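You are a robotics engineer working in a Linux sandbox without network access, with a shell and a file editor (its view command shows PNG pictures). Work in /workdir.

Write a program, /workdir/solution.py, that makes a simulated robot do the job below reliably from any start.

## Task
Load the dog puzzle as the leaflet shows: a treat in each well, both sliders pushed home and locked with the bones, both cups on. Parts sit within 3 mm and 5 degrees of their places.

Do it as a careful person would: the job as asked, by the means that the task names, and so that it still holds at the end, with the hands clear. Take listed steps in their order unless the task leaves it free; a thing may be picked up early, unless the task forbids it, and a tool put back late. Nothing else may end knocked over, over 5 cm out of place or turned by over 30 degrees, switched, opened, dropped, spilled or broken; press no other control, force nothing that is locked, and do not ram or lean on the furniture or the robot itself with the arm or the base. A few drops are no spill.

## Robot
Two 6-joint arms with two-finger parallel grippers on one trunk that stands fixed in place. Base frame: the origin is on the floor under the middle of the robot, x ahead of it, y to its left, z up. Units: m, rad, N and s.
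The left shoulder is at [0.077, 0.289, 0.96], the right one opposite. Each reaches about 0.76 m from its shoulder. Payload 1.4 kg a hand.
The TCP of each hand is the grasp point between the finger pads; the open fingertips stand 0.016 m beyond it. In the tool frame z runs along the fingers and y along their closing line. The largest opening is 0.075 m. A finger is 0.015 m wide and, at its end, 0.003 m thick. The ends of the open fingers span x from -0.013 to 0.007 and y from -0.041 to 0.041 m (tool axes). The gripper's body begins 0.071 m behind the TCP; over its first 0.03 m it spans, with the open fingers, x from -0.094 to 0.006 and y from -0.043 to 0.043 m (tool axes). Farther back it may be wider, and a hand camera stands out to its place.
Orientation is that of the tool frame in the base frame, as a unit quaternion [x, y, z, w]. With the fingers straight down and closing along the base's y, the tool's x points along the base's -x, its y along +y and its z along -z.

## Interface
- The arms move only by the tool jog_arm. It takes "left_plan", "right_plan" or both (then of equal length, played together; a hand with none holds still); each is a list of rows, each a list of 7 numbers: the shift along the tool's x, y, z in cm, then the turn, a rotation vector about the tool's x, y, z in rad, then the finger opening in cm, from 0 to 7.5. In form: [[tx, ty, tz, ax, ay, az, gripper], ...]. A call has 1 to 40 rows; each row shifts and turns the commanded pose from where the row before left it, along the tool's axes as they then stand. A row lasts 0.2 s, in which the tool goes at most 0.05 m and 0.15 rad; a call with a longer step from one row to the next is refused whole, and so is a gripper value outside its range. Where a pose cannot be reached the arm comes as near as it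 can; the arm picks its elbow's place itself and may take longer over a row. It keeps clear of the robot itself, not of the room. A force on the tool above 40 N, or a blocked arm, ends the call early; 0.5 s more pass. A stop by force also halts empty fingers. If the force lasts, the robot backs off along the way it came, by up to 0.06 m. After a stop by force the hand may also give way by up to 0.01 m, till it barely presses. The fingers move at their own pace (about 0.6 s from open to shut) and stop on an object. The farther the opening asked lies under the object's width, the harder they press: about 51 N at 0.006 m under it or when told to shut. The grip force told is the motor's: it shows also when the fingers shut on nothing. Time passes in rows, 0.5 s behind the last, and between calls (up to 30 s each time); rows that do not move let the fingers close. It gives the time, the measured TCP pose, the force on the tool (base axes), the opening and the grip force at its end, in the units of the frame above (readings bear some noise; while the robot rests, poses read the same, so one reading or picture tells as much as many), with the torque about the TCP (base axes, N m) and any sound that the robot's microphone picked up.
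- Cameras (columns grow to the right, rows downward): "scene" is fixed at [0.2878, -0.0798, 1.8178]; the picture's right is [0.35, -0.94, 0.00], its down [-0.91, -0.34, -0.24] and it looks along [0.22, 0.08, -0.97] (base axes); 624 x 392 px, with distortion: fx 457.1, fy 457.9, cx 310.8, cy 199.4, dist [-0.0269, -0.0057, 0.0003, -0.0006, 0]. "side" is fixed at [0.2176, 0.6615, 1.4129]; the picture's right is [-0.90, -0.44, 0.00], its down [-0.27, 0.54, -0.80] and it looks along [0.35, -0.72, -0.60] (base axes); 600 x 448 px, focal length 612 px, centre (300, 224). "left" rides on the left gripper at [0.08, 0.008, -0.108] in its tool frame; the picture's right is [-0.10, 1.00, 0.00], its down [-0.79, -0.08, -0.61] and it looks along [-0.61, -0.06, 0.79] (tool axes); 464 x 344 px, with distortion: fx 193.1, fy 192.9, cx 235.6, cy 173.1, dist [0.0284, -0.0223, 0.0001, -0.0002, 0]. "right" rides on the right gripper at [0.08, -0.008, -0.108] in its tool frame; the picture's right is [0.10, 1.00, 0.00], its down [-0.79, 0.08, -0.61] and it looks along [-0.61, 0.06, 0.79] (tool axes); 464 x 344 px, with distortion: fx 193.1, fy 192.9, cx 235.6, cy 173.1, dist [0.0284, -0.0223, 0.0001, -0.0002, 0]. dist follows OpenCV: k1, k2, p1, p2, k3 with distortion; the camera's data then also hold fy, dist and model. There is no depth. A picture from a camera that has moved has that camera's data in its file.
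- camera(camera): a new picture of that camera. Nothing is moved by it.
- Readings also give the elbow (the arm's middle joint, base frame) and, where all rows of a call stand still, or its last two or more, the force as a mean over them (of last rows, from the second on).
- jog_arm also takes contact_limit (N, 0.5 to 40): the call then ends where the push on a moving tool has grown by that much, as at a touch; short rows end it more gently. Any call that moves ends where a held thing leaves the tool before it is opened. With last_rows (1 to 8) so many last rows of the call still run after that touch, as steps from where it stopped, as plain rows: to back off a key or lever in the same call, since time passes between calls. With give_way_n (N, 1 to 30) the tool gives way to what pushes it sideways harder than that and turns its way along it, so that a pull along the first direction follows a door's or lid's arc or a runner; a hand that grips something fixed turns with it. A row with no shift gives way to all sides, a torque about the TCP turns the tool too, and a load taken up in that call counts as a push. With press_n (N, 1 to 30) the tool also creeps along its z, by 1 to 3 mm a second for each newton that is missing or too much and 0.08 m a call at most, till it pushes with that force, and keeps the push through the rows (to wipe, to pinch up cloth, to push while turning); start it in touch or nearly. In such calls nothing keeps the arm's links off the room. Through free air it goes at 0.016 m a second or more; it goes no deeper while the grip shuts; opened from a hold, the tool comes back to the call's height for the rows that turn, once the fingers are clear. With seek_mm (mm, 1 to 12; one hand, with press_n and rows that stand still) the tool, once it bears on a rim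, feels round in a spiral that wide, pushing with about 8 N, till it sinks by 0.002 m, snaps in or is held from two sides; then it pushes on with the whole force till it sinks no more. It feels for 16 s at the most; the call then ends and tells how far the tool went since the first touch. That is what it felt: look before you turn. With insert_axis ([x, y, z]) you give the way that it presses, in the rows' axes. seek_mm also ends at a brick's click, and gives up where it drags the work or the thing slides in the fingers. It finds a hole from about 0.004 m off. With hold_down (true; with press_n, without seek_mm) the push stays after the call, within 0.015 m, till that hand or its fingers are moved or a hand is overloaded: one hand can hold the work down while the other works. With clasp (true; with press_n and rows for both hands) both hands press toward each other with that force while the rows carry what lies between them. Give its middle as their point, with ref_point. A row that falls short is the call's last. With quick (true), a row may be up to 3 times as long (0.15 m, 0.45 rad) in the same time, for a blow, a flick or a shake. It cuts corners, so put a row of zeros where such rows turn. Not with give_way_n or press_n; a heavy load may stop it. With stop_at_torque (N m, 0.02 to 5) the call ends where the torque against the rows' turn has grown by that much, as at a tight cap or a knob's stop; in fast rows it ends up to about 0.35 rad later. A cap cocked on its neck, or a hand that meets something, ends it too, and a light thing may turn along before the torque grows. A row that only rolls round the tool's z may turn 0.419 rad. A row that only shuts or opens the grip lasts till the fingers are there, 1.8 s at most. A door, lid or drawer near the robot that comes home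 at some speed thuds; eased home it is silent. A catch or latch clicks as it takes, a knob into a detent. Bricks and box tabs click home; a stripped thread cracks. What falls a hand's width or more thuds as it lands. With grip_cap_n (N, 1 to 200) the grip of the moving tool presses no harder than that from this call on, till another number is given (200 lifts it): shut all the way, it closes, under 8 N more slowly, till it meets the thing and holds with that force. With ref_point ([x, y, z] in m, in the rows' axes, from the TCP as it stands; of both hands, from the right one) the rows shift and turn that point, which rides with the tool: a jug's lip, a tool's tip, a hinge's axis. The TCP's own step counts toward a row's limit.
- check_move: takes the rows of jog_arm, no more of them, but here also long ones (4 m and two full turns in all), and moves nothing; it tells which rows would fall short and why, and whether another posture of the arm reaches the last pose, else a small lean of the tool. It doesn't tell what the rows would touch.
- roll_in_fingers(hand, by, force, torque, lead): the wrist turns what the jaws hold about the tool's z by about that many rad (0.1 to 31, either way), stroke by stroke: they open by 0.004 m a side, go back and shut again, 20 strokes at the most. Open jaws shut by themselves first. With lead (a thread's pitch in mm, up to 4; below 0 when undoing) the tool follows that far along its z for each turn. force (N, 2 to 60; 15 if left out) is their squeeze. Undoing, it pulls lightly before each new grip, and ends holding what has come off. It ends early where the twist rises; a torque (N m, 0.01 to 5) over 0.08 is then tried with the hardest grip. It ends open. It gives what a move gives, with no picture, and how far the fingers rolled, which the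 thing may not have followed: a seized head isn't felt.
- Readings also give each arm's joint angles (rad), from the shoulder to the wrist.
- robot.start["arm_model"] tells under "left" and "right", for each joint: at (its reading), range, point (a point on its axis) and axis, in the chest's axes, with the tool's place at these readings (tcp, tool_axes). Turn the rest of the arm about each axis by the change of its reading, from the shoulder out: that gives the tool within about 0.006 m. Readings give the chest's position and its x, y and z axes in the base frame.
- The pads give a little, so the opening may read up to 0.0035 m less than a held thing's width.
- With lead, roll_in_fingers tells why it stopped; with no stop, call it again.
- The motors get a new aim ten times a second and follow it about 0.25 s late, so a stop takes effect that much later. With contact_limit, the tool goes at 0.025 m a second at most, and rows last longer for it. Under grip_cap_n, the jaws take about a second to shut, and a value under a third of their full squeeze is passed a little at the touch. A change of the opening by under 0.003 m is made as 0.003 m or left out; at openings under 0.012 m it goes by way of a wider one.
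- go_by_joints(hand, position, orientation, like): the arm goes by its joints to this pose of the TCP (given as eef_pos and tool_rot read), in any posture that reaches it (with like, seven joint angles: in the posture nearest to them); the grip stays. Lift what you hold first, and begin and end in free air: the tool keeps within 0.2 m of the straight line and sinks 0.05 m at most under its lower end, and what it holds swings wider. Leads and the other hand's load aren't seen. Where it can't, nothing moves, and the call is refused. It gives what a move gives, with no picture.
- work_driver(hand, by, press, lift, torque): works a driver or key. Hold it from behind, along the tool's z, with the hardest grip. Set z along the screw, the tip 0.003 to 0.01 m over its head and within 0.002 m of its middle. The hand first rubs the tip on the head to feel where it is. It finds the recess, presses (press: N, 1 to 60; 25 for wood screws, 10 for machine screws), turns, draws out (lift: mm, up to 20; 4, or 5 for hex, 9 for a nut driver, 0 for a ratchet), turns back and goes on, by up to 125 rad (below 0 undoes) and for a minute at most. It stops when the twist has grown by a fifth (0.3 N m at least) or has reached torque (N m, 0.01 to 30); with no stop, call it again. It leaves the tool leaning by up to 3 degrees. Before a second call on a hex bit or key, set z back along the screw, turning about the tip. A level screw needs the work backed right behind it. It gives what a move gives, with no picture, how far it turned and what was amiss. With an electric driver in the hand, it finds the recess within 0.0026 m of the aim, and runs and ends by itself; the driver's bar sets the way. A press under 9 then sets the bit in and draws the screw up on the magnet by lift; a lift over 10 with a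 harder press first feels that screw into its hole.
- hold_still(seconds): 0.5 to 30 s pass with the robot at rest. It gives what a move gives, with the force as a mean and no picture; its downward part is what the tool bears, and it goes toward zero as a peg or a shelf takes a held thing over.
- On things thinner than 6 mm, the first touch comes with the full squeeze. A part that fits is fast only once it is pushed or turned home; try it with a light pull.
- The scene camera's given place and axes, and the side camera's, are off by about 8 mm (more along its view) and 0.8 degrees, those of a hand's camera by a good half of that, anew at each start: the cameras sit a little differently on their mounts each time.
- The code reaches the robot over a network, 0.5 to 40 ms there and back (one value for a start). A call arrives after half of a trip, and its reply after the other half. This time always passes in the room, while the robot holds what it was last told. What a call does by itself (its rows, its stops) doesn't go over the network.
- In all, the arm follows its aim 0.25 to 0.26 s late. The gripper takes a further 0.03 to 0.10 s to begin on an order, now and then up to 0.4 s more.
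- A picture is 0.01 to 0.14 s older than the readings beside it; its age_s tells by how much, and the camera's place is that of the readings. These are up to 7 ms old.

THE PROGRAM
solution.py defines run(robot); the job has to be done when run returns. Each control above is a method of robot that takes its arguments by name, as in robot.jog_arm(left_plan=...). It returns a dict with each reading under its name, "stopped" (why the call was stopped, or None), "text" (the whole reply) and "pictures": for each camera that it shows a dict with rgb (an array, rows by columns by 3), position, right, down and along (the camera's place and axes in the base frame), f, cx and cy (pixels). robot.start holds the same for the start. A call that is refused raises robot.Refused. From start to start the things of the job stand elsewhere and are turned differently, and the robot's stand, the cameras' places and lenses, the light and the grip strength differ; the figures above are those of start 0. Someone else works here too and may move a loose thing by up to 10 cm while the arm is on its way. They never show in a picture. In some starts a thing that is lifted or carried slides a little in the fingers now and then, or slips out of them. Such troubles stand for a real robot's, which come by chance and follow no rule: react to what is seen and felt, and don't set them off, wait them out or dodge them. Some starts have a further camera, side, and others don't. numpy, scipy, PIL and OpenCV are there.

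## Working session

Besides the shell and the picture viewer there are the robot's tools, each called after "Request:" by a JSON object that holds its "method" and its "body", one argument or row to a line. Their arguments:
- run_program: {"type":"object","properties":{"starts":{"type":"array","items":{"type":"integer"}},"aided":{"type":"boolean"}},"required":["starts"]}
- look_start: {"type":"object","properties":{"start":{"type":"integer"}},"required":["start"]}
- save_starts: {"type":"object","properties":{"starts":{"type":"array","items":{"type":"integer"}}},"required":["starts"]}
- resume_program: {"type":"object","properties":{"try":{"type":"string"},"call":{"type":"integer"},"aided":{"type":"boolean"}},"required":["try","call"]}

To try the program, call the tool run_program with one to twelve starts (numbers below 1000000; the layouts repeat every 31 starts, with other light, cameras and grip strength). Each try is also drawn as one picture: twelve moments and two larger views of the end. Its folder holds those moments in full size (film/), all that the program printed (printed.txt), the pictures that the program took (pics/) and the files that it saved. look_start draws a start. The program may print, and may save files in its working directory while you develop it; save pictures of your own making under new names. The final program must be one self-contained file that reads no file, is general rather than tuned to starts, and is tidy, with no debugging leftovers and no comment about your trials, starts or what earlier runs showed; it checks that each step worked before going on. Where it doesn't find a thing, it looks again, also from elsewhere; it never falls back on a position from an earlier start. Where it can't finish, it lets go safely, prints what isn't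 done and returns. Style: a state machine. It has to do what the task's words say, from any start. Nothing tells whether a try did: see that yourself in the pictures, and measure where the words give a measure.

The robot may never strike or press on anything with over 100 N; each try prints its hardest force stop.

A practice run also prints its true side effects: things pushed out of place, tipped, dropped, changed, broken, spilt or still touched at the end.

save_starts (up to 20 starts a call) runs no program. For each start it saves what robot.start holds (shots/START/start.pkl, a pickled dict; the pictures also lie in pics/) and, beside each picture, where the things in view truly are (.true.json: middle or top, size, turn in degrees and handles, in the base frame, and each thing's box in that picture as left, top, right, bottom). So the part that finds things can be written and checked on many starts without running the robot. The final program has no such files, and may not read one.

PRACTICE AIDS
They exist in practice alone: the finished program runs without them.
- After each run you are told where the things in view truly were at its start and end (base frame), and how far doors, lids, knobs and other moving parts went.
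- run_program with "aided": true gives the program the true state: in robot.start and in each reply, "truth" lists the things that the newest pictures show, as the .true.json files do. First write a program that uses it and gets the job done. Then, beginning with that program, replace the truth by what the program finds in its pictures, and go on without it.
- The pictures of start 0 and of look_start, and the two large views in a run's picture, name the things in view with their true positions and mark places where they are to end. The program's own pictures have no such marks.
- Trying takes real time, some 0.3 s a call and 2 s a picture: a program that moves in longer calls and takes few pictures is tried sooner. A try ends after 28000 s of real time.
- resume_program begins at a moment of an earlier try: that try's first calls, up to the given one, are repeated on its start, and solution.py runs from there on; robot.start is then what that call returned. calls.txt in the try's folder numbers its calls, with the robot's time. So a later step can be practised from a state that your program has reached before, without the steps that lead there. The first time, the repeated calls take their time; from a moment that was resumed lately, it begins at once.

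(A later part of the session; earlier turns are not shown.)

```bash
cd /workdir && cat src/50_arm.py src/60_world.py
```

```text
# ---------------------------------------------------------------- the arms
# The joints, in order: turn, shoulder, elbow, wrist pitch, wrist sway, roll.

SHOULDER_OUT, UPPER_ARM, FOREARM, FOREARM_BEND, WRIST_LINK = 0.020, 0.2640, 0.2522, 0.2401, 0.0740
WRIST_TO_TCP = np.array([0.0440, 0.0, 0.1663])
JOINT_LOW = np.array([-1.8, -1.535, 0.35, -1.535, -1.535, -2.059])
JOINT_HIGH = np.array([1.8, 2.059, 3.05, 1.535, 1.535, 2.059])
STRETCHED = 1.0     # with its elbow straighter than this, an arm is moved slowly and given time to come to rest
STRAIGHT = 0.55     # and with it straighter than this, friction reads as a great force

# How a real arm differs from its readings: what to expect of each term, and how sure that is.
OFFSET, WANDER, SAG, PLAY, STAND, MOUNT = range(6)
ERROR_MEAN = np.array([[0] * 6, [0] * 6, [0, 23, 44, 14, 17, 0], [2.9, 1.2, 0.8, 0.8, 1.5, 1.3], [0] * 6, [0] * 6]) / 1e3
ERROR_SIGMA = np.array([[25, 30, 30, 50, 30, 30], [1.5, 1.5, 2, 2.5, 2.5, 2.5], [0, 12, 20, 15, 15, 0], [0.8] * 6,
                        [15, 15, 3, 8, 8, 8], [8, 8, 8, 4, 4, 4]]) / 1e3


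def forward(joints):
    turn, shoulder, elbow, pitch, sway, roll = np.moveaxis(joints, -1, 0)
    links = [(UPPER_ARM, shoulder), (FOREARM, shoulder + elbow - FOREARM_BEND), (WRIST_LINK, shoulder + elbow + pitch)]
    out = SHOULDER_OUT + sum(length * np.sin(angle) for length, angle in links)
    up = sum(length * np.cos(angle) for length, angle in links)
    matrix = about(2, turn) @ about(1, shoulder + elbow + pitch) @ about(0, sway) @ about(2, roll)
    return pose(matrix, np.stack([out * np.cos(turn), out * np.sin(turn), up], -1) + matrix @ WRIST_TO_TCP)


def inverse(frame):
    """The joints for a tool pose; beyond its reach the arm is stretched out."""
    x, y, z = np.moveaxis(frame[..., :3, 3] - frame[..., :3, :3] @ WRIST_TO_TCP, -1, 0)
    turn = np.arctan2(y, x)
    m = about(2, -turn) @ frame[..., :3, :3]
    hand = np.arctan2(m[..., 0, 2], m[..., 2, 2]) % (2 * np.pi)
    out, up = np.hypot(x, y) - SHOULDER_OUT - WRIST_LINK * np.sin(hand), z - WRIST_LINK * np.cos(hand)
    bend = np.arccos(np.clip((out ** 2 + up ** 2 - UPPER_ARM ** 2 - FOREARM ** 2) / (2 * UPPER_ARM * FOREARM), -1, 1))
    shoulder = np.arctan2(out, up) - np.arctan2(FOREARM * np.sin(bend), UPPER_ARM + FOREARM * np.cos(bend))
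    elbow = bend + FOREARM_BEND
    return np.stack([turn, shoulder, elbow, hand - shoulder - elbow, np.arcsin(np.clip(-m[..., 1, 2], -1, 1)),
                     np.arctan2(m[..., 1, 0], m[..., 1, 1])], -1)


def joint_room(joints):
    return np.minimum(joints - JOINT_LOW, JOINT_HIGH - joints).min(-1)


def joint_loads(joints):
    """The arm's own weight on each joint, up to a factor."""
    _, shoulder, elbow, pitch, sway, roll = np.moveaxis(joints, -1, 0)
    hand = shoulder + elbow + pitch
    lever = about(0, sway) @ about(2, roll) @ np.array([0.022, 0, 0.1]) + (0, 0, WRIST_LINK)
    upper, fore = UPPER_ARM * np.sin(shoulder), FOREARM * np.sin(shoulder + elbow - FOREARM_BEND)
    last = lever[..., 0] * np.cos(hand) + lever[..., 2] * np.sin(hand)
    return np.stack([0 * hand, 2.5 * upper + 1.5 * fore + 0.5 * last, 1.5 * fore + 0.5 * last, 5 * last,
                     -5 * lever[..., 1] * np.cos(hand), 0 * hand], -1)


class Belief:
    """A Kalman filter for what no reading tells: the errors of both arms, and the board's place."""

    def __init__(self):
        self.mean = np.r_[ERROR_MEAN.ravel(), ERROR_MEAN.ravel(), 0, 0, 0]
        self.cov = np.diag(np.r_[ERROR_SIGMA.ravel(), ERROR_SIGMA.ravel(), 1, 1, 1] ** 2)
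        self.of_arm = dict(zip(("left", "right"), np.arange(72).reshape(2, 6, 6)))
        self.of_board = np.arange(72, 75)

    def board(self, state=None):
        x, y, yaw = (self.mean if state is None else state)[self.of_board]
        return flat(x, y, TABLE_Z + BOARD_HEIGHT, yaw)

    def fade(self, index, kept, sigma):
        """Keep only a share of what is known about some terms."""
        self.mean[index] *= kept
        self.cov[index] *= kept
        self.cov[:, index] *= kept
        self.loosen(index, np.sqrt(1 - kept ** 2) * np.asarray(sigma))

    def loosen(self, index, sigma):
        self.cov[index, index] += np.square(sigma)

    def put_board(self, frame):
        self.fade(self.of_board, 0, (0.012, 0.012, 2 * DEG))
        self.mean[self.of_board] = *frame[:2, 3], yaw_of(frame)

    def update(self, predict, fit, noise, gate=np.inf):
        """Take in a fitted pose unless it is too surprising; predict(state) gives the pose to expect."""
        def miss(state):
            return to_twist(inv(fit.anchor) @ fit.seen @ inv(predict(state)) @ fit.anchor)

        state = self.mean
        for _ in range(2):
            now = miss(state)
            slope = np.stack([now - miss(state + step) for step in 1e-6 * np.eye(len(state))], 1) / 1e-6
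            spread = slope @ self.cov @ slope.T + noise
            news = now + slope @ (state - self.mean)
            gain = self.cov @ slope.T @ inv(spread)
            state = self.mean + gain @ news
        if news @ inv(spread) @ news > gate:
            return False
        self.mean, self.cov = state, self.cov - gain @ spread @ gain.T
        return True


class Trouble(Exception):
    """A move ended early."""


class Lag:
    """How far a joint rests short of its aim: a droop, and a friction against the way it came. Learnt on the way."""

    def __init__(self):
        self.terms = np.r_[np.zeros(6), 2.5, 7, 5, 5.5, 4, 4.5] / 1e3
        self.cov = np.diag(np.square(np.r_[1.5, 4, 4, 3, 2, 2, 1.2, 3, 3, 2, 2, 2] / 1e3))

    def of(self, heading):
        return self.terms[:6] + heading * self.terms[6:]

    def learn(self, joints, heading, lag):
        steps = inv(forward(joints)) @ forward(joints + 1e-5 * np.eye(6))
        to_joints = inv(np.stack([to_twist(step) for step in steps], 1) / 1e-5)
        noise = to_joints @ np.diag(np.square([0.002] * 3 + [0.6 * MM] * 3)) @ to_joints.T
        noise += np.diag(np.where(heading == 0, 1, 0.002) ** 2)
        slope = np.c_[np.eye(6), np.diag(heading)]
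        self.cov += np.diag(np.r_[np.full(6, 0.0004), np.full(6, 0.0001)] ** 2)
        news, spread = lag - self.of(heading), slope @ self.cov @ slope.T + noise
        gain = self.cov @ slope.T @ inv(spread) / max(1, news @ inv(spread) @ news / 10)
        self.terms += gain @ news
        self.cov -= gain @ slope @ self.cov


def eased(corners, pace):
    """Joints at even steps along a list of joints; the last steps grow ever shorter."""
    frames = forward(corners)
    lengths = [distance + 0.3 * angle + 1e-9 for distance, angle in map(apart, frames[:-1], frames[1:])]
    turns = np.abs(np.diff(corners, axis=0))
    straightening = turns[:, 2] * ramp(-corners[1:, 2], -STRETCHED - 0.35, -STRETCHED) * pace / 0.04
    along = np.r_[0, np.cumsum(np.max([lengths, 0.25 * turns.max(1), straightening], 0))]
    stops, step = [along[-1]], 0.8 * MM
    while stops[0] > 0:
        stops.insert(0, max(stops[0] - min(step, pace), 0))
        step *= 1.8
    return np.stack([np.interp(stops, along, column) for column in corners.T], 1)


class Arm:
    """One arm. Its methods take and give true poses of the tool, as well as the belief knows them."""

    def __init__(self, robot, side, belief):
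        self.robot, self.side, self.belief, self.index = robot, side, belief, belief.of_arm[side]
        self.mirror = -1 if side == "left" else 1
        points = robot.start["arm_model"][side]["point"]
        self.base = shift(np.add(robot.start["chest position"], (*points[0][:2], points[1][2])))
        self.reply = robot.start
        self.joints = self.joints_read()
        self.aim, self.aim_known = self.joints, False
        self.slack = np.zeros(6)                # where each joint lies in its play, from -1 to 1
        self.lag = Lag()
        self.top_pace = 0.04                    # the longest row
        self.opening = WIDE_OPEN
        self.mount = inv(self.base @ forward(self.joints)) @ Picture(robot.start["pictures"][side]).told

    def read(self, name):
        return self.reply[f"{self.side}_{name}"]

    def joints_read(self):
        turn, shoulder, _, elbow, pitch, sway, roll = self.read("joint angles")
        return np.array([self.mirror * turn, shoulder, elbow, pitch, self.mirror * (sway - np.pi / 2), self.mirror * roll])

    def errors(self, state=None):
        return (self.belief.mean if state is None else state)[self.index]

    def pose(self, state=None, joints=None):
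        errors, joints = self.errors(state), self.joints if joints is None else joints
        true = joints + errors[OFFSET] + errors[WANDER] + errors[SAG] * joint_loads(joints) + errors[PLAY] * self.slack
        return self.base @ from_twist(errors[STAND]) @ forward(true)

    def lens(self, state=None):
        """The hand's camera in the tool's frame."""
        return self.mount @ from_twist(self.errors(state)[MOUNT])

    def joints_for(self, frames):
        errors = self.errors()
        true = inverse(inv(self.base @ from_twist(errors[STAND])) @ frames)
        joints = unloaded = true - errors[OFFSET] - errors[WANDER] - errors[PLAY] * self.slack
        for _ in range(3):
            joints = unloaded - errors[SAG] * joint_loads(joints)
        return joints

    def bearing(self, place):
        x, y, _ = place - self.base[:3, 3]
        return np.arctan2(y, x)

    def reaches(self, frames, room=0.05):
        return joint_room(self.joints_for(frames)) > room

    def take(self, reply):
        self.reply, before = reply, self.joints
        self.joints = self.joints_read()
        step = self.joints - before
        self.belief.fade(self.index[WANDER], np.exp(-norm(step) / 0.3 - 0.05), ERROR_SIGMA[WANDER])
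        self.slack = np.clip(self.slack - step / ERROR_MEAN[PLAY], -1, 1)

    def jog(self, rows, **options):
        """Play rows of (turn, shift) with the present opening. Tells why they ended early, if they did."""
        plan = [[*map(float, np.r_[100 * row[3:], row[:3]]), round(100 * self.opening, 2)] for row in rows]
        self.take(self.robot.jog_arm(**{f"{self.side}_plan": plan}, **options))
        early = self.reply["stopped"] or next((key for key in self.reply if "out of reach" in key), None)
        if early:
            self.aim, self.aim_known = self.joints + self.lag.of(0), False
        return early

    def follow(self, path, pace=0.04, free=True):
        """Move through a list of joints, leading each joint by its lag and its play."""
        aims, last, lead, heading = [self.aim], self.joints, self.aim - self.joints, np.zeros(6)
        for joints in path:
            moves = np.abs(joints - last) > 0.0008
            heading, last = np.where(moves, np.sign(joints - last), heading), np.where(moves, joints, last)
            play = np.abs(self.errors()[PLAY]) * (heading + self.slack)
            lead = np.where(moves, self.lag.of(heading) + play, lead)
            aims.append(np.clip(last + lead, JOINT_LOW + 0.003, JOINT_HIGH - 0.003))
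        frames = forward(eased(np.array(aims), min(pace, self.top_pace)))
        rows = [to_twist(step) for step in inv(frames[:-1]) @ frames[1:]]
        self.aim = aims[-1]
        for first in range(0, len(rows), 40):
            early = self.jog(rows[first:first + 40])
            if early:
                self.top_pace = max(self.top_pace * (0.6 if "blocked" in early else 1), 0.012)
                raise Trouble(early)
        if len(path) > 2:
            self.slack = np.where(heading != 0, -heading, self.slack)
        if free and self.aim_known:
            self.lag.learn(self.joints, heading, self.aim - self.joints)

    def line(self, start, end):
        distance, angle = apart(start, end)
        count = int(max(distance / 0.012, angle / 0.1)) + 1
        return [self.joints_for(between(start, end, (k + 1) / count)) for k in range(count)]

    def move(self, *goals, pace=0.015, free=True):
        """Go through poses in straight lines."""
        corners = [self.pose(), *goals]
        self.follow([joints for ends in zip(corners, corners[1:]) for joints in self.line(*ends)], pace, free)

    def miss(self, goal):
        """What the fingertips lack to be at a goal."""
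        return carry(goal, PAD) - carry(self.pose(), PAD)

    def is_at(self, goal, tolerance):
        return norm(self.miss(goal) * (1, 1, 0.6)) < tolerance and apart(goal, self.pose())[1] < 1.2 * DEG

    def lower(self, *goals):
        """Come down through free air. The arm is so soft that what it lands on shows only in how high it stays."""
        if not self.reaches(goals[-1], 0.02):
            raise Trouble("the place is out of reach")
        self.move(*goals)
        if self.miss(goals[-1])[2] < -6 * MM:
            raise Trouble("something is under the hand")

    def settle(self, goal, tolerance):
        """Get to a pose close by. Friction spoils short moves, so each try comes down on it afresh."""
        aim = goal
        for _ in range(4):
            self.lower(raised(aim, 10 * MM), aim)
            if self.is_at(goal, tolerance):
                break
            aim = shift(np.clip(0.5 * self.miss(goal), -1 * MM, 1 * MM)) @ aim

    def go_by_joints(self, joints):
        """Go through free air to a pose that is given whole, after which the aim is known again."""
        goal = self.base @ forward(joints)
        turn, shoulder, elbow, pitch, sway, roll = map(float, joints)
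        self.take(self.robot.go_by_joints(
            hand=self.side, position=goal[:3, 3].tolist(), orientation=Rotation.from_matrix(goal[:3, :3]).as_quat().tolist(),
            like=[self.mirror * turn, shoulder, 0.0, elbow, pitch, np.pi / 2 + self.mirror * sway, self.mirror * roll]))
        self.aim, self.aim_known = joints, not self.reply["stopped"]

    def rest(self):
        self.take(self.robot.hold_still(seconds=1.0))

    def grip(self, opening, force=None):
        self.opening = float(np.clip(opening, 0, WIDE_OPEN))
        for _ in range(5):
            before = self.read("opening")
            self.jog([np.zeros(6)], **({"grip_cap_n": force} if force else {}))
            if min(abs(self.read("opening") - other) for other in (before, self.opening)) < 0.6 * MM:
                break

    def look(self):
        picture = Picture(self.robot.camera(camera=self.side)["pictures"][self.side])
        picture.camera = self.pose() @ self.lens()
        picture.blockers = [planes_of(piece) @ self.lens() for piece in hand_pieces(self.read("opening"))]
        return picture


# ---------------------------------------------------------------- what lies where

REGION_MIDDLE, REGION_HALF = np.array([0.54, 0.04]), np.array([0.36, 0.58])
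MAP_CELL = 5 * MM
HOME_X = END_X - 25.5
UNSEEN, DOUBTFUL, CONFIRMED = 0.5, 0.6, 0.8             # scores of a loose part
# How far a fit may stray from its guess: in lean, in yaw, along the table and in height.
STANDING = (0.1 * DEG, 10 * DEG, 8 * MM, 0.1 * MM)
LEANING = (6 * DEG, 10 * DEG, 8 * MM, 3 * MM)
HALF_IN = (4 * DEG, 10 * DEG, 8 * MM, 2 * MM)
JUST_SEEN = (0.1 * DEG, 1 * DEG, 0.6 * MM, 1 * MM)      # a low camera tells a part's height better than its distance
NEARBY = [shift(6 * MM * x, 6 * MM * y, 0) for x, y in ((0, 0), (1, 0), (-1, 0), (0, 1), (0, -1))]


@dataclass(eq=False)
class Thing:
    kind: Kind
    pose: np.ndarray
    score: float = 1.0          # of its match from above
    merit: float = 0.0          # of its last fit in a hand's picture


@dataclass(eq=False)
class Slot:
    """A part's place. Poses are in the board's frame, and heights are those of the part's foot."""
    name: str
    kind: Kind
    entry: np.ndarray           # where the part is set down
    home: np.ndarray            # where it is to end
    rim: float                  # where it would first bear if it missed
    part: np.ndarray = None     # where it was last seen, once it is in
    done: bool = False

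    def misfit(self, part, floor):
        """How far a part is from lying level on the floor of this slot's recess; up to 1 is as good as none."""
        x, y, _ = (part - self.home)[:3, 3]
        if self.kind is TREAT:
            return np.hypot(x, y) / (8 * MM)
        yaw = wrap(yaw_of(part), self.kind.period) if self.kind.period else 0
        return max(np.hypot(0 if self.kind is SLIDER else x, y) / (2.6 * MM), (part[2, 3] - floor) / (3 * MM),
                   tilt_of(part) / (4.2 * DEG), abs(yaw) / (3.2 * DEG))

    def seats(self, part):
        """Little shows of a slider in its channel, but there it can only lie level, and under the lips it is caught."""
        x, y, z = np.abs(part - self.entry)[:3, 3]
        if self.kind is SLIDER and x > 20 * MM and max(y, z) < 5 * MM:
            return True
        return self.misfit(part, self.home[2, 3]) < (1.7 if self.kind is SLIDER else 1)

    def at_home(self, part):
        if self.kind is SLIDER:
            return self.seats(part) and abs(part[0, 3]) > abs(self.home[0, 3]) - 1.5 * MM
        return self.seats(part) and gap_between(part, self.home) < (2.0 if self.kind is TREAT else 3.0) * MM


def board_slots():
    """All places, in the leaflet's order."""
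    rows = [("treat in channel well", TREAT, WELL_X, WELL_X, CHANNEL_Y, WELL_FLOOR, CHANNEL_FLOOR),
            ("treat in cup well", TREAT, SEAT_X, SEAT_X, SEAT_Y, CUP_WELL_FLOOR, SEAT_FLOOR),
            ("slider", SLIDER, (ENTRY_X + LIP_X) / 2, HOME_X, CHANNEL_Y, CHANNEL_FLOOR, 0),
            ("bone", BONE, HOLE_X, HOLE_X, CHANNEL_Y, HOLE_FLOOR, CHANNEL_FLOOR),
            ("cup", CUP, SEAT_X, SEAT_X, SEAT_Y, SEAT_FLOOR, 0)]
    return [Slot(f"{end} {name}", kind, *(flat(sign * x * MM, y * MM, z * MM) for x in (entry_x, home_x)), rim * MM)
            for name, kind, entry_x, home_x, y, z, rim in rows for sign, end in ((-1, "left"), (1, "right"))]


def gap_between(a, b):
    return norm((a - b)[:2, 3])


def overlap(a, b):
    return gap_between(a.pose, b.pose) < 0.9 * (a.kind.foot + b.kind.foot)


def map_value(image, points):
    cells = np.round((points[..., :2] - REGION_MIDDLE + REGION_HALF) / MAP_CELL).astype(int)
    cells = np.clip(cells, 0, np.array(image.shape[::-1]) - 1)
    return image[cells[..., 1], cells[..., 0]]


class World:
    def __init__(self, belief):
        self.belief = belief
        self.slots = board_slots()
        self.loose = []
        self.snags = []                             # poses of the tool at which no part could be taken
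        self.tray = None
        self.clutter = np.zeros((2, 2), np.float32)  # a map of the heights to keep above
        self.bare = np.zeros((2, 2), np.float32)     # a map of how far the free table top extends

    def things(self, skip=None):
        board = self.belief.board()
        placed = [Thing(slot.kind, board @ slot.part) for slot in self.slots if slot.part is not None and slot is not skip]
        return placed + [thing for thing in self.loose if thing is not skip]

    def blockers(self, picture, skip=None):
        return [planes for thing in self.things(skip)
                if thing.kind is not TREAT and not (isinstance(skip, Thing) and overlap(skip, thing))
                for planes in bodies(thing.kind, inv(picture.camera) @ thing.pose)]

    def from_board(self, points):
        return box_distance(carry(inv(self.belief.board()), points), BOARD_HALF, 17 * MM)

    def from_tray(self, points):
        if self.tray is None:
            return np.ones(np.shape(points)[:-1])
        return box_distance(carry(inv(self.tray), points), TRAY_HALF, 15 * MM)

    def standing(self, kind, frame):
        """The pose in which a part would stand level there."""
        board, place = self.belief.board(), frame[:3, 3]
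        on_board = board[2, 3] + board_height(carry(inv(board), place), kind.foot - 3 * MM)
        return flat(*place[:2], max(on_board, TABLE_Z + TRAY_FLOOR * (self.from_tray(place) < 0)), yaw_of(frame))

    def ceiling(self):
        """A height above the board and all parts."""
        tops = [carry(thing.pose, thing.kind.corners)[:, 2].max() for thing in self.things()]
        return max(tops + [TABLE_Z + TRAY_FLOOR + CUP.height]) + 14 * MM

    def clearance(self, points, skip=None):
        """The distance of each point from the board, the tray's rim, the parts and the room under them."""
        beside = np.abs(self.from_tray(points) + 3 * MM) - 3 * MM
        gap = np.minimum(board_distance(carry(inv(self.belief.board()), points)),
                         prism_distance(beside, points[..., 2] - TABLE_Z - TRAY_RIM))
        for thing in self.things(skip):
            x, y, _ = thing.pose[:3, 3]
            near = np.hypot(points[:, 0] - x, points[:, 1] - y) < thing.kind.radius + 0.012 + 0.05 * tilt_of(thing.pose)
            for planes in thing.kind.planes:
                planes = planes @ inv(thing.pose)
                planes = planes[planes[:, 2] > -0.3]
                gap[near] = np.minimum(gap[near], (points[near] @ planes[:, :3].T + planes[:, 3]).max(-1))
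        return gap

    def by_a_heap(self, thing):
        return map_value(self.clutter, carry(thing.pose, about(2, np.arange(12) * 30 * DEG) @ (0.04, 0, 0))).any()

    def map_table(self, picture):
        """Find the tray, and take all else that is large and not the table's wood for a heap to keep off."""
        rgb, valid, places = picture.from_above(REGION_MIDDLE, REGION_HALF, TABLE_Z + 5 * MM, MAP_CELL)
        wood = like_table(rgb, valid)
        metal = np.maximum(like_metal(rgb), 0.5 * ~wood) * (self.from_board(places) > 0)
        score, tray = match_rectangle(metal, valid, places, TRAY_HALF, MAP_CELL)
        if score > 0.5:
            self.tray = tray

        def depth(mask, operation, size):
            disc = cv2.getStructuringElement(cv2.MORPH_ELLIPSE, (size, size))
            return MAP_CELL * cv2.distanceTransform(cv2.morphologyEx(mask.astype(np.uint8), operation, disc), cv2.DIST_L2, 5)

        known = (self.from_board(places) < 0.025) | (self.from_tray(places) < 0.01)
        free = depth(valid & (wood | known), cv2.MORPH_OPEN, 3) > 0
        _, patches, sizes, _ = cv2.connectedComponentsWithStats(free.astype(np.uint8), connectivity=4)
        free &= sizes[patches, cv2.CC_STAT_AREA] * MAP_CELL ** 2 > 0.01
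        self.clutter = np.minimum(3 * depth(valid & ~free, cv2.MORPH_OPEN, 13), 0.27)
        self.bare = depth(free, cv2.MORPH_CLOSE, 3)

    def matches(self, picture, kinds, middle, half, cell, on_board, least):
        floor = TABLE_Z + (BOARD_HEIGHT - 2 * MM if on_board else TRAY_FLOOR / 2)
        return [Thing(kind, self.standing(kind, place), score) for kind in kinds
                for score, place in peaks(*match_face(picture, kind, middle, half, floor, cell), floor, least, 1.6 * kind.radius)
                if (self.from_board(place[:3, 3]) < 5 * MM) == on_board and map_value(self.clutter, place[:3, 3]) < 0.02]

    def candidates(self, picture, middle, half, cell, on_board=False):
        """What looks like an upright part, without those that overlap a likelier one."""
        found, kept = self.matches(picture, KINDS, middle, half, cell, on_board, 0.5), []
        for thing in sorted(found, key=lambda thing: 0.35 * (thing.kind is TREAT) - thing.score):
            if all(gap_between(thing.pose, other.pose) > 0.8 * (thing.kind.radius + other.kind.radius) for other in kept):
                kept.append(thing)
        return kept

    def take_stock(self, picture):
        """List the loose parts anew from the scene camera's picture, but forget none that it fails to show."""
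        kept = [old for old in self.loose if old.kind in FALLEN or self.from_board(old.pose[:3, 3]) < 0]
        found = [new for new in self.candidates(picture, REGION_MIDDLE, REGION_HALF, 1.6 * MM)
                 if not any(overlap(new, old) for old in kept) and (new.score > DOUBTFUL or not self.by_a_heap(new))]
        unseen = [Thing(old.kind, old.pose, UNSEEN) for old in self.loose if not any(overlap(new, old) for new in kept + found)]
        self.loose = kept + found + unseen

    def fit_standing(self, picture, kind, guesses, skip, freedom=STANDING):
        """The best fit of a part from some guesses, first close by and then farther off."""
        others, (lean, yaw, slide, rise) = self.blockers(picture, skip), freedom
        sigma = [lean, lean, yaw if kind.period else 1e-4, slide, slide, rise]
        starts = ([(guess, (5, 3, 2, 2)) for guess in guesses]
                  + [(near @ guess, (12, 9, 6, 4, 3, 2)) for near in NEARBY for guess in guesses])
        return best_fit(fit_part(picture, kind, inv(picture.camera) @ guess, reaches, sigma, others=others)
                        for guess, reaches in starts)

    def share_in_view(self, picture, thing):
        face = carry(inv(picture.camera) @ thing.pose, thing.kind.face[:, :3])
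        return picture.shows(face, self.blockers(picture, thing)).mean()

    def track(self, picture, thing, least=LIKELY, freedom=STANDING):
        """Fit a loose part anew in a hand's picture. Tells whether it is there."""
        if self.share_in_view(picture, thing) < 0.3:
            return False
        fit = self.fit_standing(picture, thing.kind, [self.standing(thing.kind, thing.pose)], thing, freedom)
        if fit.merit < SURE:
            leaning = self.fit_standing(picture, thing.kind, [thing.pose], thing, LEANING)
            fit = leaning if leaning.merit > fit.merit + 0.15 else fit
        if fit.merit < least:
            return False
        thing.pose, thing.score = picture.camera @ fit.seen, max(thing.score, CONFIRMED)
        thing.merit = fit.merit * (1 - 0.5 * ramp(tilt_of(thing.pose), 0, 20 * DEG))
        return True

    def scan(self, picture, middle, half, on_board=False):
        """Put right what is known of the loose parts round a place. Gives those that the picture shows."""
        near = [thing for thing in self.loose if norm(thing.pose[:2, 3] - middle) < half + 0.05]
        found = [thing for thing in near if self.track(picture, thing)]
        self.loose = [thing for thing in self.loose
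                      if thing not in near or thing.score > UNSEEN or self.share_in_view(picture, thing) < 0.9]
        placed = [thing for thing in self.things() if thing not in self.loose]
        for new in self.candidates(picture, middle, (half, half), 1.25 * MM, on_board):
            if not any(overlap(new, old) for old in found + placed) and self.track(picture, new, 0.42):
                self.loose = [old for old in self.loose if old in found or not overlap(new, old)] + [new]
                found.append(new)
        return found

    def scan_fallen(self, picture, part, middle):
        """Look for a toppled part close round a place. It displaces a known part only if it fits better."""
        kinds = [kind for kind in FALLEN if kind.part is part]
        beside = self.from_board(np.r_[middle, TABLE_Z])
        found = [thing for on_board, possible in ((False, beside > -0.04), (True, beside < 0.04)) if possible
                 for thing in self.matches(picture, kinds, middle, (0.06, 0.06), 1.6 * MM, on_board, 0.4)
                 if np.abs(thing.pose[:2, 3] - middle).max() < 0.035]
        found = [thing for thing in sorted(found, key=lambda thing: -thing.score)[:6] if self.track(picture, thing, 0.42)]
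        new = max(found, key=lambda thing: thing.merit, default=None)
        if new and all(old in self.loose and old.merit < new.merit - 0.1
                       for old in self.things() if old.kind.part is part and overlap(new, old)):
            self.loose = [old for old in self.loose if not overlap(new, old)] + [new]

    def find_in_slot(self, picture, slot):
        """The merit and the pose of the part in a slot. A treat is too small for its height to be seen."""
        board = self.belief.board()
        to_board = inv(board) @ picture.camera
        guesses = [board @ flat(*slot.part[:2, 3], slot.home[2, 3]), board @ slot.home]
        guesses += [board @ between(slot.entry, slot.home, k / 4) for k in range(4) if slot.kind is SLIDER]
        fit = self.fit_standing(picture, slot.kind, guesses, slot)
        if slot.kind is not TREAT:
            leaning = self.fit_standing(picture, slot.kind, [picture.camera @ fit.seen] + guesses, slot, HALF_IN)
            if leaning.merit > fit.merit + (0.35 if slot.seats(to_board @ leaning.seen) else 0.1):
                fit = leaning
        return fit.merit, to_board @ fit.seen
```

```bash
cd /workdir && cat src/70_plan.py; cat dev/devtail.py
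```

```text
# ---------------------------------------------------------------- choosing arm, grasp and way

YAWS = np.arange(36) * 10 * DEG
TILTS = np.array([-7, 0, 7, 14, 21, 28, 35, 42, 48, 54]) * DEG
LOOSE_GRIP = 16 * MM            # how much wider than a part the fingers come down on it
LEAN = 6.5 * DEG                # how far a part is tipped on its way in
RELAY_COST = 3.0
BLOCKED_COST = 14.0
BEAM_X, BEAM_Z = 0.178, 0.885   # the robot's own stand lies behind and below these
OPEN_HAND, SHUT_HAND = hand_points(WIDE_OPEN), hand_points(0)


def closing_points(width):
    """Points of the hand as it comes down on a part, and of the fingertips on their way to it."""
    tips = [points[points[:, 2] > 5 * MM] for points in (hand_points(width), hand_points(width + LOOSE_GRIP / 2))]
    return np.vstack([hand_points(width + LOOSE_GRIP), *tips])


class Hold:
    """The ways to take a kind of part: the tool in the part's frame, for every yaw and forward tilt."""

    def __init__(self, kind, tips, width, force, release, tilts=TILTS):
        self.force = force
        self.release = release * MM     # how much the fingers open to let go
        matrices = about(2, YAWS)[:, None] @ about(1, -tilts) @ DOWNWARD
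        heights = (tips + 5.9 * np.cos(tilts) + 6.7 * np.abs(np.sin(tilts))) * MM
        self.grasps = pose(matrices, heights[:, None] * UP - matrices @ PAD)
        self.widths = np.full(len(YAWS), width * MM)
        self.costs = np.zeros((len(YAWS), 1))
        self.turns = np.where(wrap(YAWS + 0.01, kind.period or YAWS[1]) ** 2 < 0.001, 0, np.inf)
        askew = np.abs(wrap(YAWS, np.pi))
        steps = np.round(askew / YAWS[1]).astype(int)
        if kind is BONE:
            # A finger would wedge in its waist, so it is taken end to end, or across the nearer end.
            across = askew < 45 * DEG
            self.grasps[across, :, 0, 3] -= 16.5 * MM * np.sign(np.cos(YAWS[across, None]))
            self.widths = (32 * np.sin(askew) * ~across + 11 * np.cos(askew) + 13) * MM
            self.costs = np.array([2, 2.5, 4, *[np.inf] * 3, 3, 1.5, 1.2, 0])[steps, None]
        if kind in FALLEN:
            # It is set up by its handle; lengthwise it can only be fetched.
            across = askew < 45 * DEG
            self.grasps[across, :, 0, 3] += kind.handle[0]
            self.grasps[across, :, 2, 3] += np.maximum(kind.handle[2] - heights, 0)
            self.widths = np.where(across, width * MM, np.ptp(kind.corners[:, 0])) + 4 * MM * (steps % 9 > 0)
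            self.costs = np.array([0, 2, *[np.inf] * 6, 6, 4])[steps, None]
        self.leaving = np.stack([hand_points(width + self.release) for width in self.widths])[:, None]
        self.taking = np.stack([closing_points(width) for width in self.widths])[:, None]


HOLDS = {TREAT: Hold(TREAT, 2.5, 23, 6, 6), SLIDER: Hold(SLIDER, 13.5, 16.8, 35, 9),
         BONE: Hold(BONE, 32.0, 45, 35, 5), CUP: Hold(CUP, 34.0, 18.4, 35, 9)}
HOLDS.update({kind: Hold(kind, 2.5, kind.width, 6 if kind.part is TREAT else 20, 12, np.arange(-42, 55, 6) * DEG)
              for kind in FALLEN})


@dataclass
class Plan:
    cost: float
    arm: Arm
    thing: Thing
    grasp: np.ndarray
    width: float
    aside: bool = False         # whether the part is only taken out of the way


@dataclass
class Berth:
    """Somewhere to put a part down: a slot, or a free spot on the way to one."""
    frame: np.ndarray
    costs: np.ndarray           # for each turn of the part
    slot: Slot = None
    tipped: np.ndarray = None   # how a fallen part is turned up before it is let go

    def frames(self):
        """Where the part is let go, for each turn."""
        return self.frame @ pose(about(2, YAWS)) @ (np.eye(4) if self.tipped is None else self.tipped)


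def slant_of(tools):
    return np.arccos(np.clip(-tools[..., 2, 2], -1, 1))


def intrusion(points):
    """How far forward some points would have to go to be clear of the robot's stand."""
    return (np.maximum(BEAM_X - points[..., 0], 0) * ramp(-points[..., 2], -BEAM_Z - 0.01, -BEAM_Z + 0.01)).max(-1)


def stance_costs(world, arm, tools, points, skip=None):
    """How awkward each pose of the tool is: stretched, tilted or near other things."""
    lifted = tools.copy()
    lifted[..., 2, 3] = np.maximum(tools[..., 2, 3], world.ceiling() + 0.04)
    joints, high = arm.joints_for(tools), arm.joints_for(lifted)
    fine = (joint_room(joints) > 0.12) & (joint_room(high) > 0.06)
    joints, tools, points = joints[fine], tools[fine], np.broadcast_to(points, fine.shape + points.shape[-2:])[fine]
    stretch = ramp(-joints[:, 2], -1.15, -0.5) ** 2 + ramp(-high[fine][:, 2], -STRAIGHT - 0.2, -STRAIGHT + 0.1)
    placed = points @ tools[:, :3, :3].transpose(0, 2, 1) + tools[:, None, :3, 3]
    low, gap = placed[..., 2] < world.ceiling() - 4 * MM, np.ones(placed.shape[:-1])
    gap[low] = world.clearance(placed[low], skip)
    gap = gap.min(-1)
    heap = map_value(world.clutter, placed)
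    inside = ((TABLE_Z + heap + 0.02 - placed[..., 2]) * (heap > 0)).max(-1)
    grazing = (TABLE_Z + 14 * MM - placed[..., 2]) * (points[..., 2] < -0.05)
    costs = np.full(fine.shape, np.inf)
    costs[fine] = ((slant_of(tools) / (28 * DEG)) ** 2 + 3 * stretch
                   + 0.25 * joints[:, 5] ** 2 + 8 * ramp(arm.mirror * joints[:, 0], 0.9, 1.4)
                   + 2 * ramp(-gap, -10 * MM, -2 * MM) ** 2 + 3000 * intrusion(placed)
                   + 3000 * np.maximum(2 * MM - gap, 0) + 150 * inside + 500 * grazing.max(-1))
    return costs


def berth_costs(world, arm, berth, tools, points):
    """A part is set into a slot the less surely, the more the tool is tilted."""
    return stance_costs(world, arm, tools, points) + (berth.slot is not None) * (slant_of(tools) / (27 * DEG)) ** 4


def grasp_costs(world, arm, hold, berth):
    """What it costs to bring a part to a berth, for each grasp."""
    if berth.tipped is not None:
        costs, square = np.full(hold.grasps.shape[:2], np.inf), hold.costs[:, 0] == 0
        tools = berth.frames()[:, None, None] @ hold.grasps[square]
        costs[square] = (stance_costs(world, arm, tools, hold.leaving[square]) + berth.costs[:, None, None]).min(0)
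        return costs
    costs = berth_costs(world, arm, berth, berth.frame @ hold.grasps, hold.leaving)
    return np.min([np.roll(costs, -turn, 0) + cost for turn, cost in enumerate(berth.costs)], 0)


def release_pose(slot):
    """Where the part is when the fingers let go of it, in the board's frame."""
    height = {TREAT: slot.rim + 1 * MM, BONE: slot.rim - 9 * MM}.get(slot.kind, slot.entry[2, 3])
    return raised(slot.entry, height - slot.entry[2, 3])


def slot_berths(world, slots):
    return [Berth(world.belief.board() @ release_pose(slot), HOLDS[slot.kind].turns, slot) for slot in slots]


def free_spots(world, kind, count=5):
    """Free places on the table or the tray, near the robot's middle."""
    xs, ys = np.meshgrid(np.arange(0.28, 0.57, 0.02), np.arange(-0.32, 0.33, 0.02))
    places = np.c_[xs.ravel(), ys.ravel(), np.full(xs.size, TABLE_Z)]
    room = np.min([world.from_board(places) - 0.01, np.abs(world.from_tray(places) + 0.004), map_value(world.bare, places)]
                  + [norm(places - thing.pose[:3, 3], axis=1) - thing.kind.radius for thing in world.loose], 0) - kind.radius
    rating = np.minimum(room, 0.035) - 0.12 * norm(places[:, :2] - (0.36, 0), axis=1) + 20 * np.minimum(room - 0.02, 0)
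    spots = []
    for _ in range(count):
        spots.append(world.standing(kind, shift(places[rating.argmax()])))
        rating[norm(places - places[rating.argmax()], axis=1) < 0.07] = -np.inf
    return spots


def righting_berths(world, kind):
    """Free spots, on which a fallen part is let go so far turned up that it settles on its foot."""
    berths = []
    for rank, angle in enumerate(kind.ways_up):
        tipped = pose(about(1, -angle))
        corners = carry(tipped, kind.corners)
        height = max(-corners[:, 2].min(), 11.5 * MM - carry(tipped, kind.handle)[2])
        tipped = shift(-corners[:, 0].mean(), 0, height) @ tipped
        berths += [Berth(spot, np.full(len(YAWS), 2.0 * rank), tipped=tipped) for spot in free_spots(world, kind, 3)]
    return berths


def spot_berths(world, arms, kind, onward, relay_cost):
    """Free spots, with what it costs to take the part from there to one of the onward berths."""
    hold, berths = HOLDS[kind], []
    rest = {arm: np.min([grasp_costs(world, arm, hold, berth) for berth in onward], 0) if onward else 0 for arm in arms}
    for spot in free_spots(world, kind):
        there = {arm: stance_costs(world, arm, spot @ hold.grasps, hold.taking) for arm in arms}
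        costs = [min((np.roll(there[arm], -turn, 0) + hold.costs + rest[arm]).min() for arm in arms)
                 for turn in range(len(YAWS))]
        berths.append(Berth(spot, relay_cost + np.minimum(costs, 100)))
    return berths


def best_plan(world, arms, things, berths, inertia=1.0):
    """The best arm, part and grasp by which to get a part to one of the berths."""
    hold, plans = HOLDS[things[0].kind], []
    for arm in arms:
        rest = hold.costs + np.min([grasp_costs(world, arm, hold, berth) for berth in berths], 0)
        for thing in things:
            tools = thing.pose @ hold.grasps

            def unlike(other):
                return np.minimum(norm(tools[..., :3, :3] - other[:3, :3], axis=(-2, -1)), 0.5) / 0.5

            costs = (rest + stance_costs(world, arm, tools, hold.taking, thing) + 8 * max(0.7 - thing.score, 0)
                     + inertia * (0.3 * unlike(arm.pose()) + 10 * min(gap_between(thing.pose, arm.pose()), 0.06))
                     + sum(4 - 2.5 * unlike(snag) for snag in world.snags if gap_between(snag, thing.pose) < 0.025))
            yaw, tilt = np.unravel_index(costs.argmin(), costs.shape)
            plans.append(Plan(costs.min(), arm, thing, hold.grasps[yaw, tilt], hold.widths[yaw]))
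    return min(plans, key=lambda plan: plan.cost)


def make_way(world, arms, plan, berths):
    """Where a neighbour blocks the planned grasp, a plan to set that neighbour aside."""
    best = plan
    for other in [thing for thing in world.loose if 0 < gap_between(thing.pose, plan.thing.pose) < 0.18]:
        world.loose.remove(other)
        cost_without = best_plan(world, arms, [plan.thing], berths).cost
        world.loose.append(other)
        if cost_without < plan.cost - 4:
            aside = best_plan(world, arms, [other], spot_berths(world, arms, other.kind, [], 0))
            aside.cost, aside.aside = aside.cost + cost_without, True
            best = min(best, aside, key=lambda plan: plan.cost)
    return best


def way_in(slot, target, direction, lean):
    """Poses of a part that dips its leading edge into its place, slides up to the wall and is laid level."""
    edge = target[:3, 3] + (slot.kind.pieces[0] @ target[:3, :3].T @ direction).max() * direction
    floor, play = target[2, 3], np.sign(lean) * MM
    steps = [(lean, -3 * play, slot.rim + 5 * MM), (lean, -3 * play, slot.rim - 3 * MM),
             (lean, 3.2 * play, slot.rim - 3.5 * MM), (0, 3.2 * play, slot.rim - 5.5 * MM), (0, play, floor - 2.5 * MM)]
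    return [pose(rot(angle * np.cross(UP, direction)), edge + ahead * direction + (height - floor) * UP) @ shift(-edge) @ target
            for angle, ahead, height in steps]


def viewpoint(world, arms, near_arm, place, distance, slant, earlier):
    """An arm and a pose from which its camera looks down on a place at some slant, away from earlier viewpoints."""
    matrices = (about(2, YAWS)[:, None] @ about(1, -TILTS) @ DOWNWARD)[:, :, None]
    sights = np.array([[0.04, 0, distance], [0.015, 0, distance]])
    tools = pose(matrices.repeat(2, 2), place - (matrices @ sights[..., None])[..., 0])
    tools[..., 2, 3] += np.maximum(world.ceiling() + 0.004 - (tools[..., 2, :3] @ OPEN_HAND.T).min(-1) - tools[..., 2, 3], 0)
    costs = []
    for arm in arms:
        rays = unit((tools @ arm.lens())[..., :3, 3] - place)
        turn = norm(tools[..., :3, :3] - arm.pose()[:3, :3], axis=(-2, -1))
        costs.append(stance_costs(world, arm, tools, OPEN_HAND) + ((np.arccos(rays[..., 2]) - slant) / (18 * DEG)) ** 2
                     + (0.6 * turn if arm is near_arm else 3)
                     + sum(6 * ramp(-norm(rays - unit(eye - place), axis=-1), -0.35, -0.1) for eye in earlier))
    index, *which = np.unravel_index(np.argmin(costs), np.shape(costs))
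    return (arms[index], tools[tuple(which)]) if np.min(costs) < 30 else None


def hoisted(arm, frame, points, height):
    """A pose with the lowest of some points of the tool at a height, tilted outward as far as the elbow needs."""
    outward = arm.bearing(frame[:3, 3])
    tilts = about(2, outward) @ about(1, -np.arange(25) * DEG) @ about(2, -outward)
    frames = pose(tilts @ frame[:3, :3], frame[:3, 3])
    frames[:, 2, 3] = height - (frames[:, 2, :3] @ points.T).min(-1)
    return frames[np.minimum(arm.joints_for(frames)[:, 2], STRAIGHT).argmax()]


def high_road(arm, goal, points, ceiling):
    """Joints for a way to the goal on which the given points of the tool stay above the ceiling and off the stand."""
    def above(frame):
        frame = hoisted(arm, frame, points, max(ceiling, carry(frame, points)[:, 2].min()))
        return shift(intrusion(carry(frame, points)), 0, 0) @ frame

    def outward_of(frame):
        return (frame - arm.base)[:3, 3] * (1, 1, 0)

    start = arm.pose()
    ends = [above(start), above(goal)]
    if gap_between(start, goal) > 0.1:
        radius = np.clip(min(norm(outward_of(end)) for end in ends), 0.36, 0.52)
        drawn_in = [shift(-unit(outward_of(end)) * max(0, norm(outward_of(end)) - radius)) @ end for end in ends]
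        ends[1:1] = [frame for frame in drawn_in if arm.reaches(frame)]
    path = arm.line(start, ends[0])
    corners = arm.joints_for(np.array(ends))
    for first, last in zip(corners, corners[1:]):
        for joints in np.linspace(first, last, int(np.abs(last - first).max() / 0.07) + 2)[1:]:
            path.append(arm.joints_for(above(arm.pose(joints=joints))))
    return path + arm.line(ends[-1], goal)


# ======== DEV ONLY
import pickle as _pk, time as _time, traceback as _tb, builtins as _bi, io as _io
np.set_printoptions(linewidth=200, suppress=True, precision=1)
_LOG = dict(calls=[], fits=[], states=[], text=[])
_ECHO = False
def print(*a):
    s = ' '.join(str(x) for x in a); _LOG['text'].append(s)
    if _ECHO: _bi.print(s)
class _Rec:
    def __init__(s, r): s.r = r; s.start = r.start; s.Refused = r.Refused; s.npic = 0; s.clock = 0
    def __getattr__(s, name):
        f = getattr(s.r, name)
        def g(**k):
            o = f(**k); d = dict(o); d.pop('text', None) if 'press_n' not in k and not o.get('stopped') else None
            s.clock = o.get('clock', s.clock)
            if d.get('pictures'):
                s.npic += 1
                d['pictures'] = {n: {**p, 'rgb': cv2.imencode('.webp', np.asarray(p['rgb']), [cv2.IMWRITE_WEBP_QUALITY, 101])[1] if _KEEP else None} for n, p in d['pictures'].items()}
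            _LOG['calls'].append((name, k, d))
            if o.get('stopped'): print('  !! stopped', o['stopped'])
            return o
        return g
_KEEP = False
def _snap(job):
    r = job.robot; job.robot = None
    for a in job.arms: a.robot = None; a.reply = {k: v for k, v in a.reply.items() if k not in ('pictures', 'truth', 'text')}
    f = _io.BytesIO(); P = _pk.Pickler(f); G = {id(globals()[n]): n for n in ('TREAT','SLIDER','BONE','CUP','Job','Arm','Belief','World','Thing','Slot','Plan')}
    try: return _flatten(job, {})
    finally:
        job.robot = r
        for a in job.arms: a.robot = r
def _flatten(o, memo):
    if isinstance(o, Kind): return ('K', FALLEN.index(o) if o in FALLEN else o.name)
    if isinstance(o, (Job, Arm, Belief, World, Thing, Slot, Plan, Lag)):
        if id(o) in memo: return ('R', id(o))
        memo[id(o)] = 1
        return ('O', type(o).__name__, id(o), {k: _flatten(v, memo) for k, v in vars(o).items()})
    if isinstance(o, list): return ('L', [_flatten(v, memo) for v in o])
    if isinstance(o, Counter): return ('C', {k.name: v for k, v in o.items()}, 'C')
    if isinstance(o, np.ndarray): return ('V', o.astype(np.float16) if o.size > 10000 else o.astype(np.float32) if o.size > 5000 else o.copy())
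    return ('V', o)
def _restore(t, memo):
    if t[0] == 'K': return FALLEN[t[1]] if isinstance(t[1], int) else next(k for k in KINDS if k.name == t[1])
    if t[0] == 'R': return memo[t[1]]
    if t[0] == 'C': return Counter({State[k]: v for k, v in t[1].items()})
    if t[0] == 'L': return [_restore(v, memo) for v in t[1]]
    if t[0] == 'V': return t[1].astype(float) if isinstance(t[1], np.ndarray) and t[1].dtype.kind == 'f' else t[1]
    o = memo[t[2]] = object.__new__(globals()[t[1]])
    for k, v in t[3].items(): setattr(o, k, _restore(v, memo))
    return o
def _wrap_state(name):
    f = getattr(Job, name)
    def g(s):
        import zlib
        _LOG['states'].append((len(_LOG['calls']), name, zlib.compress(_pk.dumps(_snap(s)), 1)))
        print(f'[{len(_LOG["states"])-1}] call {len(_LOG["calls"])} t={s.robot.clock:.0f} {name.upper()}')
        o = f(s)
        if name in ('choose', 'approach') and s.plan is not None and o in (State.APPROACH, State.GRASP):
            p = s.plan; T = p.thing.pose @ p.grasp
            print(f'    plan {p.cost:.1f} {p.arm.side} {p.thing.kind.name} {p.thing.pose[:3,3]*1000} tilt {np.degrees(np.arcsin(-T[2,0])):.0f} yaw {np.degrees(yaw_of(T))%360-180:.0f} w {p.width*1000:.0f}', 'ASIDE' if p.aside else '')
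        if name == 'carry': print('    to', s.slot.name if s.slot else s.target[:3, 3] * 1000)
        if name == 'survey' and o is State.CHOOSE:
            print('    board', s.belief.board()[:2, 3] * 1000, round(yaw_of(s.belief.board()) / DEG, 1), 'tray', None if s.world.tray is None else s.world.tray[:2, 3] * 1000, ' '.join(f'{t.kind.name[0]}({t.pose[0,3]*1000:.0f},{t.pose[1,3]*1000:.0f}){t.score:.2f}' for t in s.world.loose))
        return o
    setattr(Job, name, g)
for _s in State:
    if _s is not State.DONE: _wrap_state(_s.name.lower())
def _wrap_fit(name):
    f = globals()[name]
    def g(picture, *a, **k):
        o = f(picture, *a, **k); kind = a[0].name if isinstance(a[0], Kind) else name[4:]
        _LOG['fits'].append((len(_LOG['calls']) - 1, kind, a[1] if isinstance(a[0], Kind) else a[0], o.seen.astype(np.float32), o.agree, o.share, picture.camera, o.merit))
        return o
    globals()[name] = g
for _n in ('fit_board', 'fit_part', 'fit_fingers'): _wrap_fit(_n)
_look = Job.look
def _look2(s):
    A = s.arm; before = (A.pose() @ A.lens(), s.belief.board()); n = len(_LOG['fits']); p = _look(s)
    F = [f for f in _LOG['fits'][n:] if f[1] == 'board']; f = max(F, key=lambda f: f[4]) if F else None
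    if s.board_seen:
        d = to_twist(inv(inv(before[1]) @ before[0]) @ inv(s.belief.board()) @ p.camera)
        print(f'    pic {len(_LOG["calls"])-1} board {f[4]} {f[5]:.2f} jump {norm(d[:3])/DEG:.2f}deg {norm(d[3:])/MM:.1f}mm' + (f' BOARD MOVED {apart(before[1], s.belief.board())[0]/MM:.0f}' if apart(before[1], s.belief.board())[0] > .003 else ''))
    else: print(f'    pic {len(_LOG["calls"])-1} no board' + (f' ({f[4]} {f[5]:.2f})' if f else ''))
    return p
Job.look = _look2
_UN = np.repeat([DEG, MM], 3)
_ch = Job.check_hold
def _ch2(s, p):
    b = s.held; n = len(_LOG['fits']); _ch(s, p); F = _LOG['fits'][n:]; f = max(F, key=lambda f: f[7])
    t = f'    held {f[4]} m{f[7]:.2f} n{len(F)} {to_twist(shift(-PAD) @ s.held @ inv(b) @ shift(PAD)) / _UN}'
    if s.slot is not None and s.target is not None:
        o = to_twist(inv(s.target) @ inv(s.belief.board()) @ s.arm.pose() @ s.held) / _UN
        if norm(o[3:]) < 30: t += f' off {o}'
    print(t)
Job.check_hold = _ch2
_tr = World.track
def _tr2(s, p, t, *a, **k):
    b = t.pose; n = len(_LOG['fits']); o = _tr(s, p, t, *a, **k); F = _LOG['fits'][n:]
    if F: f = max(F, key=lambda f: f[7]); print(f'    track {t.kind.name} {b[:2,3]*1000} {"ok" if o else "NO"} {f[4]} m{f[7]:.2f} n{len(F)} {(t.pose-b)[:3,3]*1000} tilt {tilt_of(t.pose)/DEG:.1f}')
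    return o
World.track = _tr2
_fs = World.find_in_slot
def _fs2(s, p, slot):
    m, part = _fs(s, p, slot); e = inv(s.belief.board() @ slot.home) @ p.camera
    print(f'    inslot {slot.name} m{m:.2f} {to_twist(inv(slot.home) @ part) / _UN} seats {slot.seats(part)} slant {np.degrees(np.arccos(unit(e[:3,3])[2])):.0f}'); return m, part
World.find_in_slot = _fs2
_grip = Arm.grip
def _grip2(s, *a, **k):
    _grip(s, *a, **k); print(f'    grip {s.opening*1000:.1f} -> {s.read("opening")*1000:.1f} F {s.read("gripper_force")}')
Arm.grip = _grip2
_follow = Arm.follow
def _follow2(s, path, *a, **k):
    goal = s.pose(joints=path[-1]); _follow(s, path, *a, **k); d = s.pose()
    print(f'    move {s.side[0]} to {goal[:3,3]*1000} err {(d-goal)[:3,3]*1000} {apart(d,goal)[1]/DEG:.2f}deg F {s.read("force")} op {s.read("opening")*1000:.1f}')
Arm.follow = _follow2
def _verdict(r):
    T = r.camera(camera='scene').get('truth')
    if not T: return
    b = next(t for t in T if 'board' in t['name']); B = flat(*b['centre'][:2], .774, b['yaw'] * DEG); out = []; bad = 0
    seen = {}
    for n, k, o in _LOG['calls']:
        TT = o.get('truth') or []; bb = next((t for t in TT if 'board' in t['name']), None)
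        for t in TT:
            if bb and 'treat' in t['name']:
                loc = carry(inv(flat(*bb['centre'][:2], .774, bb['yaw'] * DEG)), t['centre'])
                for sl in board_slots()[:4]:
                    d = norm((loc - sl.home[:3, 3])[:2]) / MM
                    if d < 12: seen[sl.name] = f't{d:.0f}' + ('!' if d > 3 or 5 < t['tilt'] < 175 else '')
    out += list(seen.values()); bad += len(seen) < 4 or '!' in ''.join(out)
    for sl in board_slots():
        C = [(norm((carry(inv(B), t['centre']) - sl.home[:3, 3])[:2]) / MM, t) for t in T if sl.kind.name in t['name']]
        if sl.kind is TREAT: continue
        d, t = min(C, key=lambda c: c[0]) if C else (999, None)
        if t is None: out.append(sl.kind.name[0] + '?'); bad += 1; continue
        dz = t['foot_top_z'][0] / MM - 774 - sl.home[2, 3] / MM; yaw = wrap(t['yaw'] * DEG - yaw_of(B), np.pi) / DEG if sl.kind.period else 0
        ok = d < 2.5 and abs(dz) < 1.6 and t['tilt'] < 3 and abs(yaw) < 4.1; bad += not ok
        out.append(f'{sl.kind.name[0]}{d:.0f}/{yaw:.0f}' + ('' if ok else f'!z{dz:.0f}t{t["tilt"]}'))
    print('END truth', 'OK' if not bad else 'BAD', ' '.join(out))
_DROP = {}
_carry = Job.carry
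def _carry2(s):
    kind = s.plan.thing.kind; todo = _DROP.get(kind.name)
    if not todo or s.visits[State.SET_DOWN] or s.plan.aside or sum(sl.done for sl in s.world.slots) in _DROP.setdefault('at', []): return _carry(s)
    angle = todo.pop(0) * DEG; _DROP['at'].append(sum(sl.done for sl in s.world.slots)); arm = s.arm; opts = []
    axis = unit(inv(s.held)[:3, 1] * (1, 1, 0))
    for spot in free_spots(s.world, CUP, 3):
        for h in np.arange(0.025, 0.13, 0.01):
            for sign in (1, -1):
                T = raised(spot, h) @ pose(about(2, YAWS)) @ pose(rot(sign * angle * axis)) @ shift(0, 0, -kind.height / 2) @ inv(s.held)
                c = stance_costs(s.world, arm, T, OPEN_HAND) + 300 * h; opts.append((c.min(), h, T[c.argmin()]))
    c, h, T = min(opts, key=lambda o: o[0]); print(f'    DROP {kind.name} cost {c:.0f} h {h:.3f}')
    if c > 100: return _carry(s)
    s.travel(s.over(T)); arm.move(T); arm.grip(WIDE_OPEN); arm.move(s.over(T, 0.01)); arm.grip(0); raise Trouble('dropped on purpose')
Job.carry = _carry2
_sf = World.scan_fallen
def _sf2(s, *a):
    b = list(s.loose); _sf(s, *a)
    for t in s.loose:
        if t not in b: print(f'    FALLEN {FALLEN.index(t.kind)} {t.pose[:3,3]*1000} yaw {yaw_of(t.pose)/DEG:.0f} m{t.merit:.2f}')
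World.scan_fallen = _sf2
_RESUME = None
_SKIP = ()
def run(robot):
    t0 = _time.process_time(); r = _Rec(robot)
    _LOG['start'] = {**robot.start, 'pictures': {n: {**p, 'rgb': np.asarray(p['rgb'])[::8, ::8].copy()} for n, p in robot.start.get('pictures', {}).items()}}
    try:
        if _RESUME:
            import zlib, base64
            job = _restore(_pk.loads(zlib.decompress(base64.b64decode(_RESUME[1]))), {}); job.robot = r
            for a in job.arms: a.robot = r
            job.run(State[_RESUME[0].upper()])
        else:
            job = Job(r)
            for sl in job.world.slots: sl.done = sl.kind.name in _SKIP
            job.run()
        for a in job.arms: print(a.side, (a.errors() * 1000).round(1).tolist(), a.lag.terms * 1000)
    except Exception:
        print(_tb.format_exc())
    finally:
        try: _verdict(r)
        except Exception: print(_tb.format_exc())
        print(f'END cpu {_time.process_time()-t0:.0f}s clock {r.clock} calls {len(_LOG["calls"])} pics {r.npic}')
        if not _ECHO:
            open('log.txt', 'w').write('\n'.join(_LOG['text'])); _pk.dump(_LOG, open('log.pkl', 'wb'))
            _bi.print('\n'.join(t for t in _LOG['text'] if t.startswith(('END', 'Not', 'The', 'Trace')) or 'early' in t)[-500:])
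```

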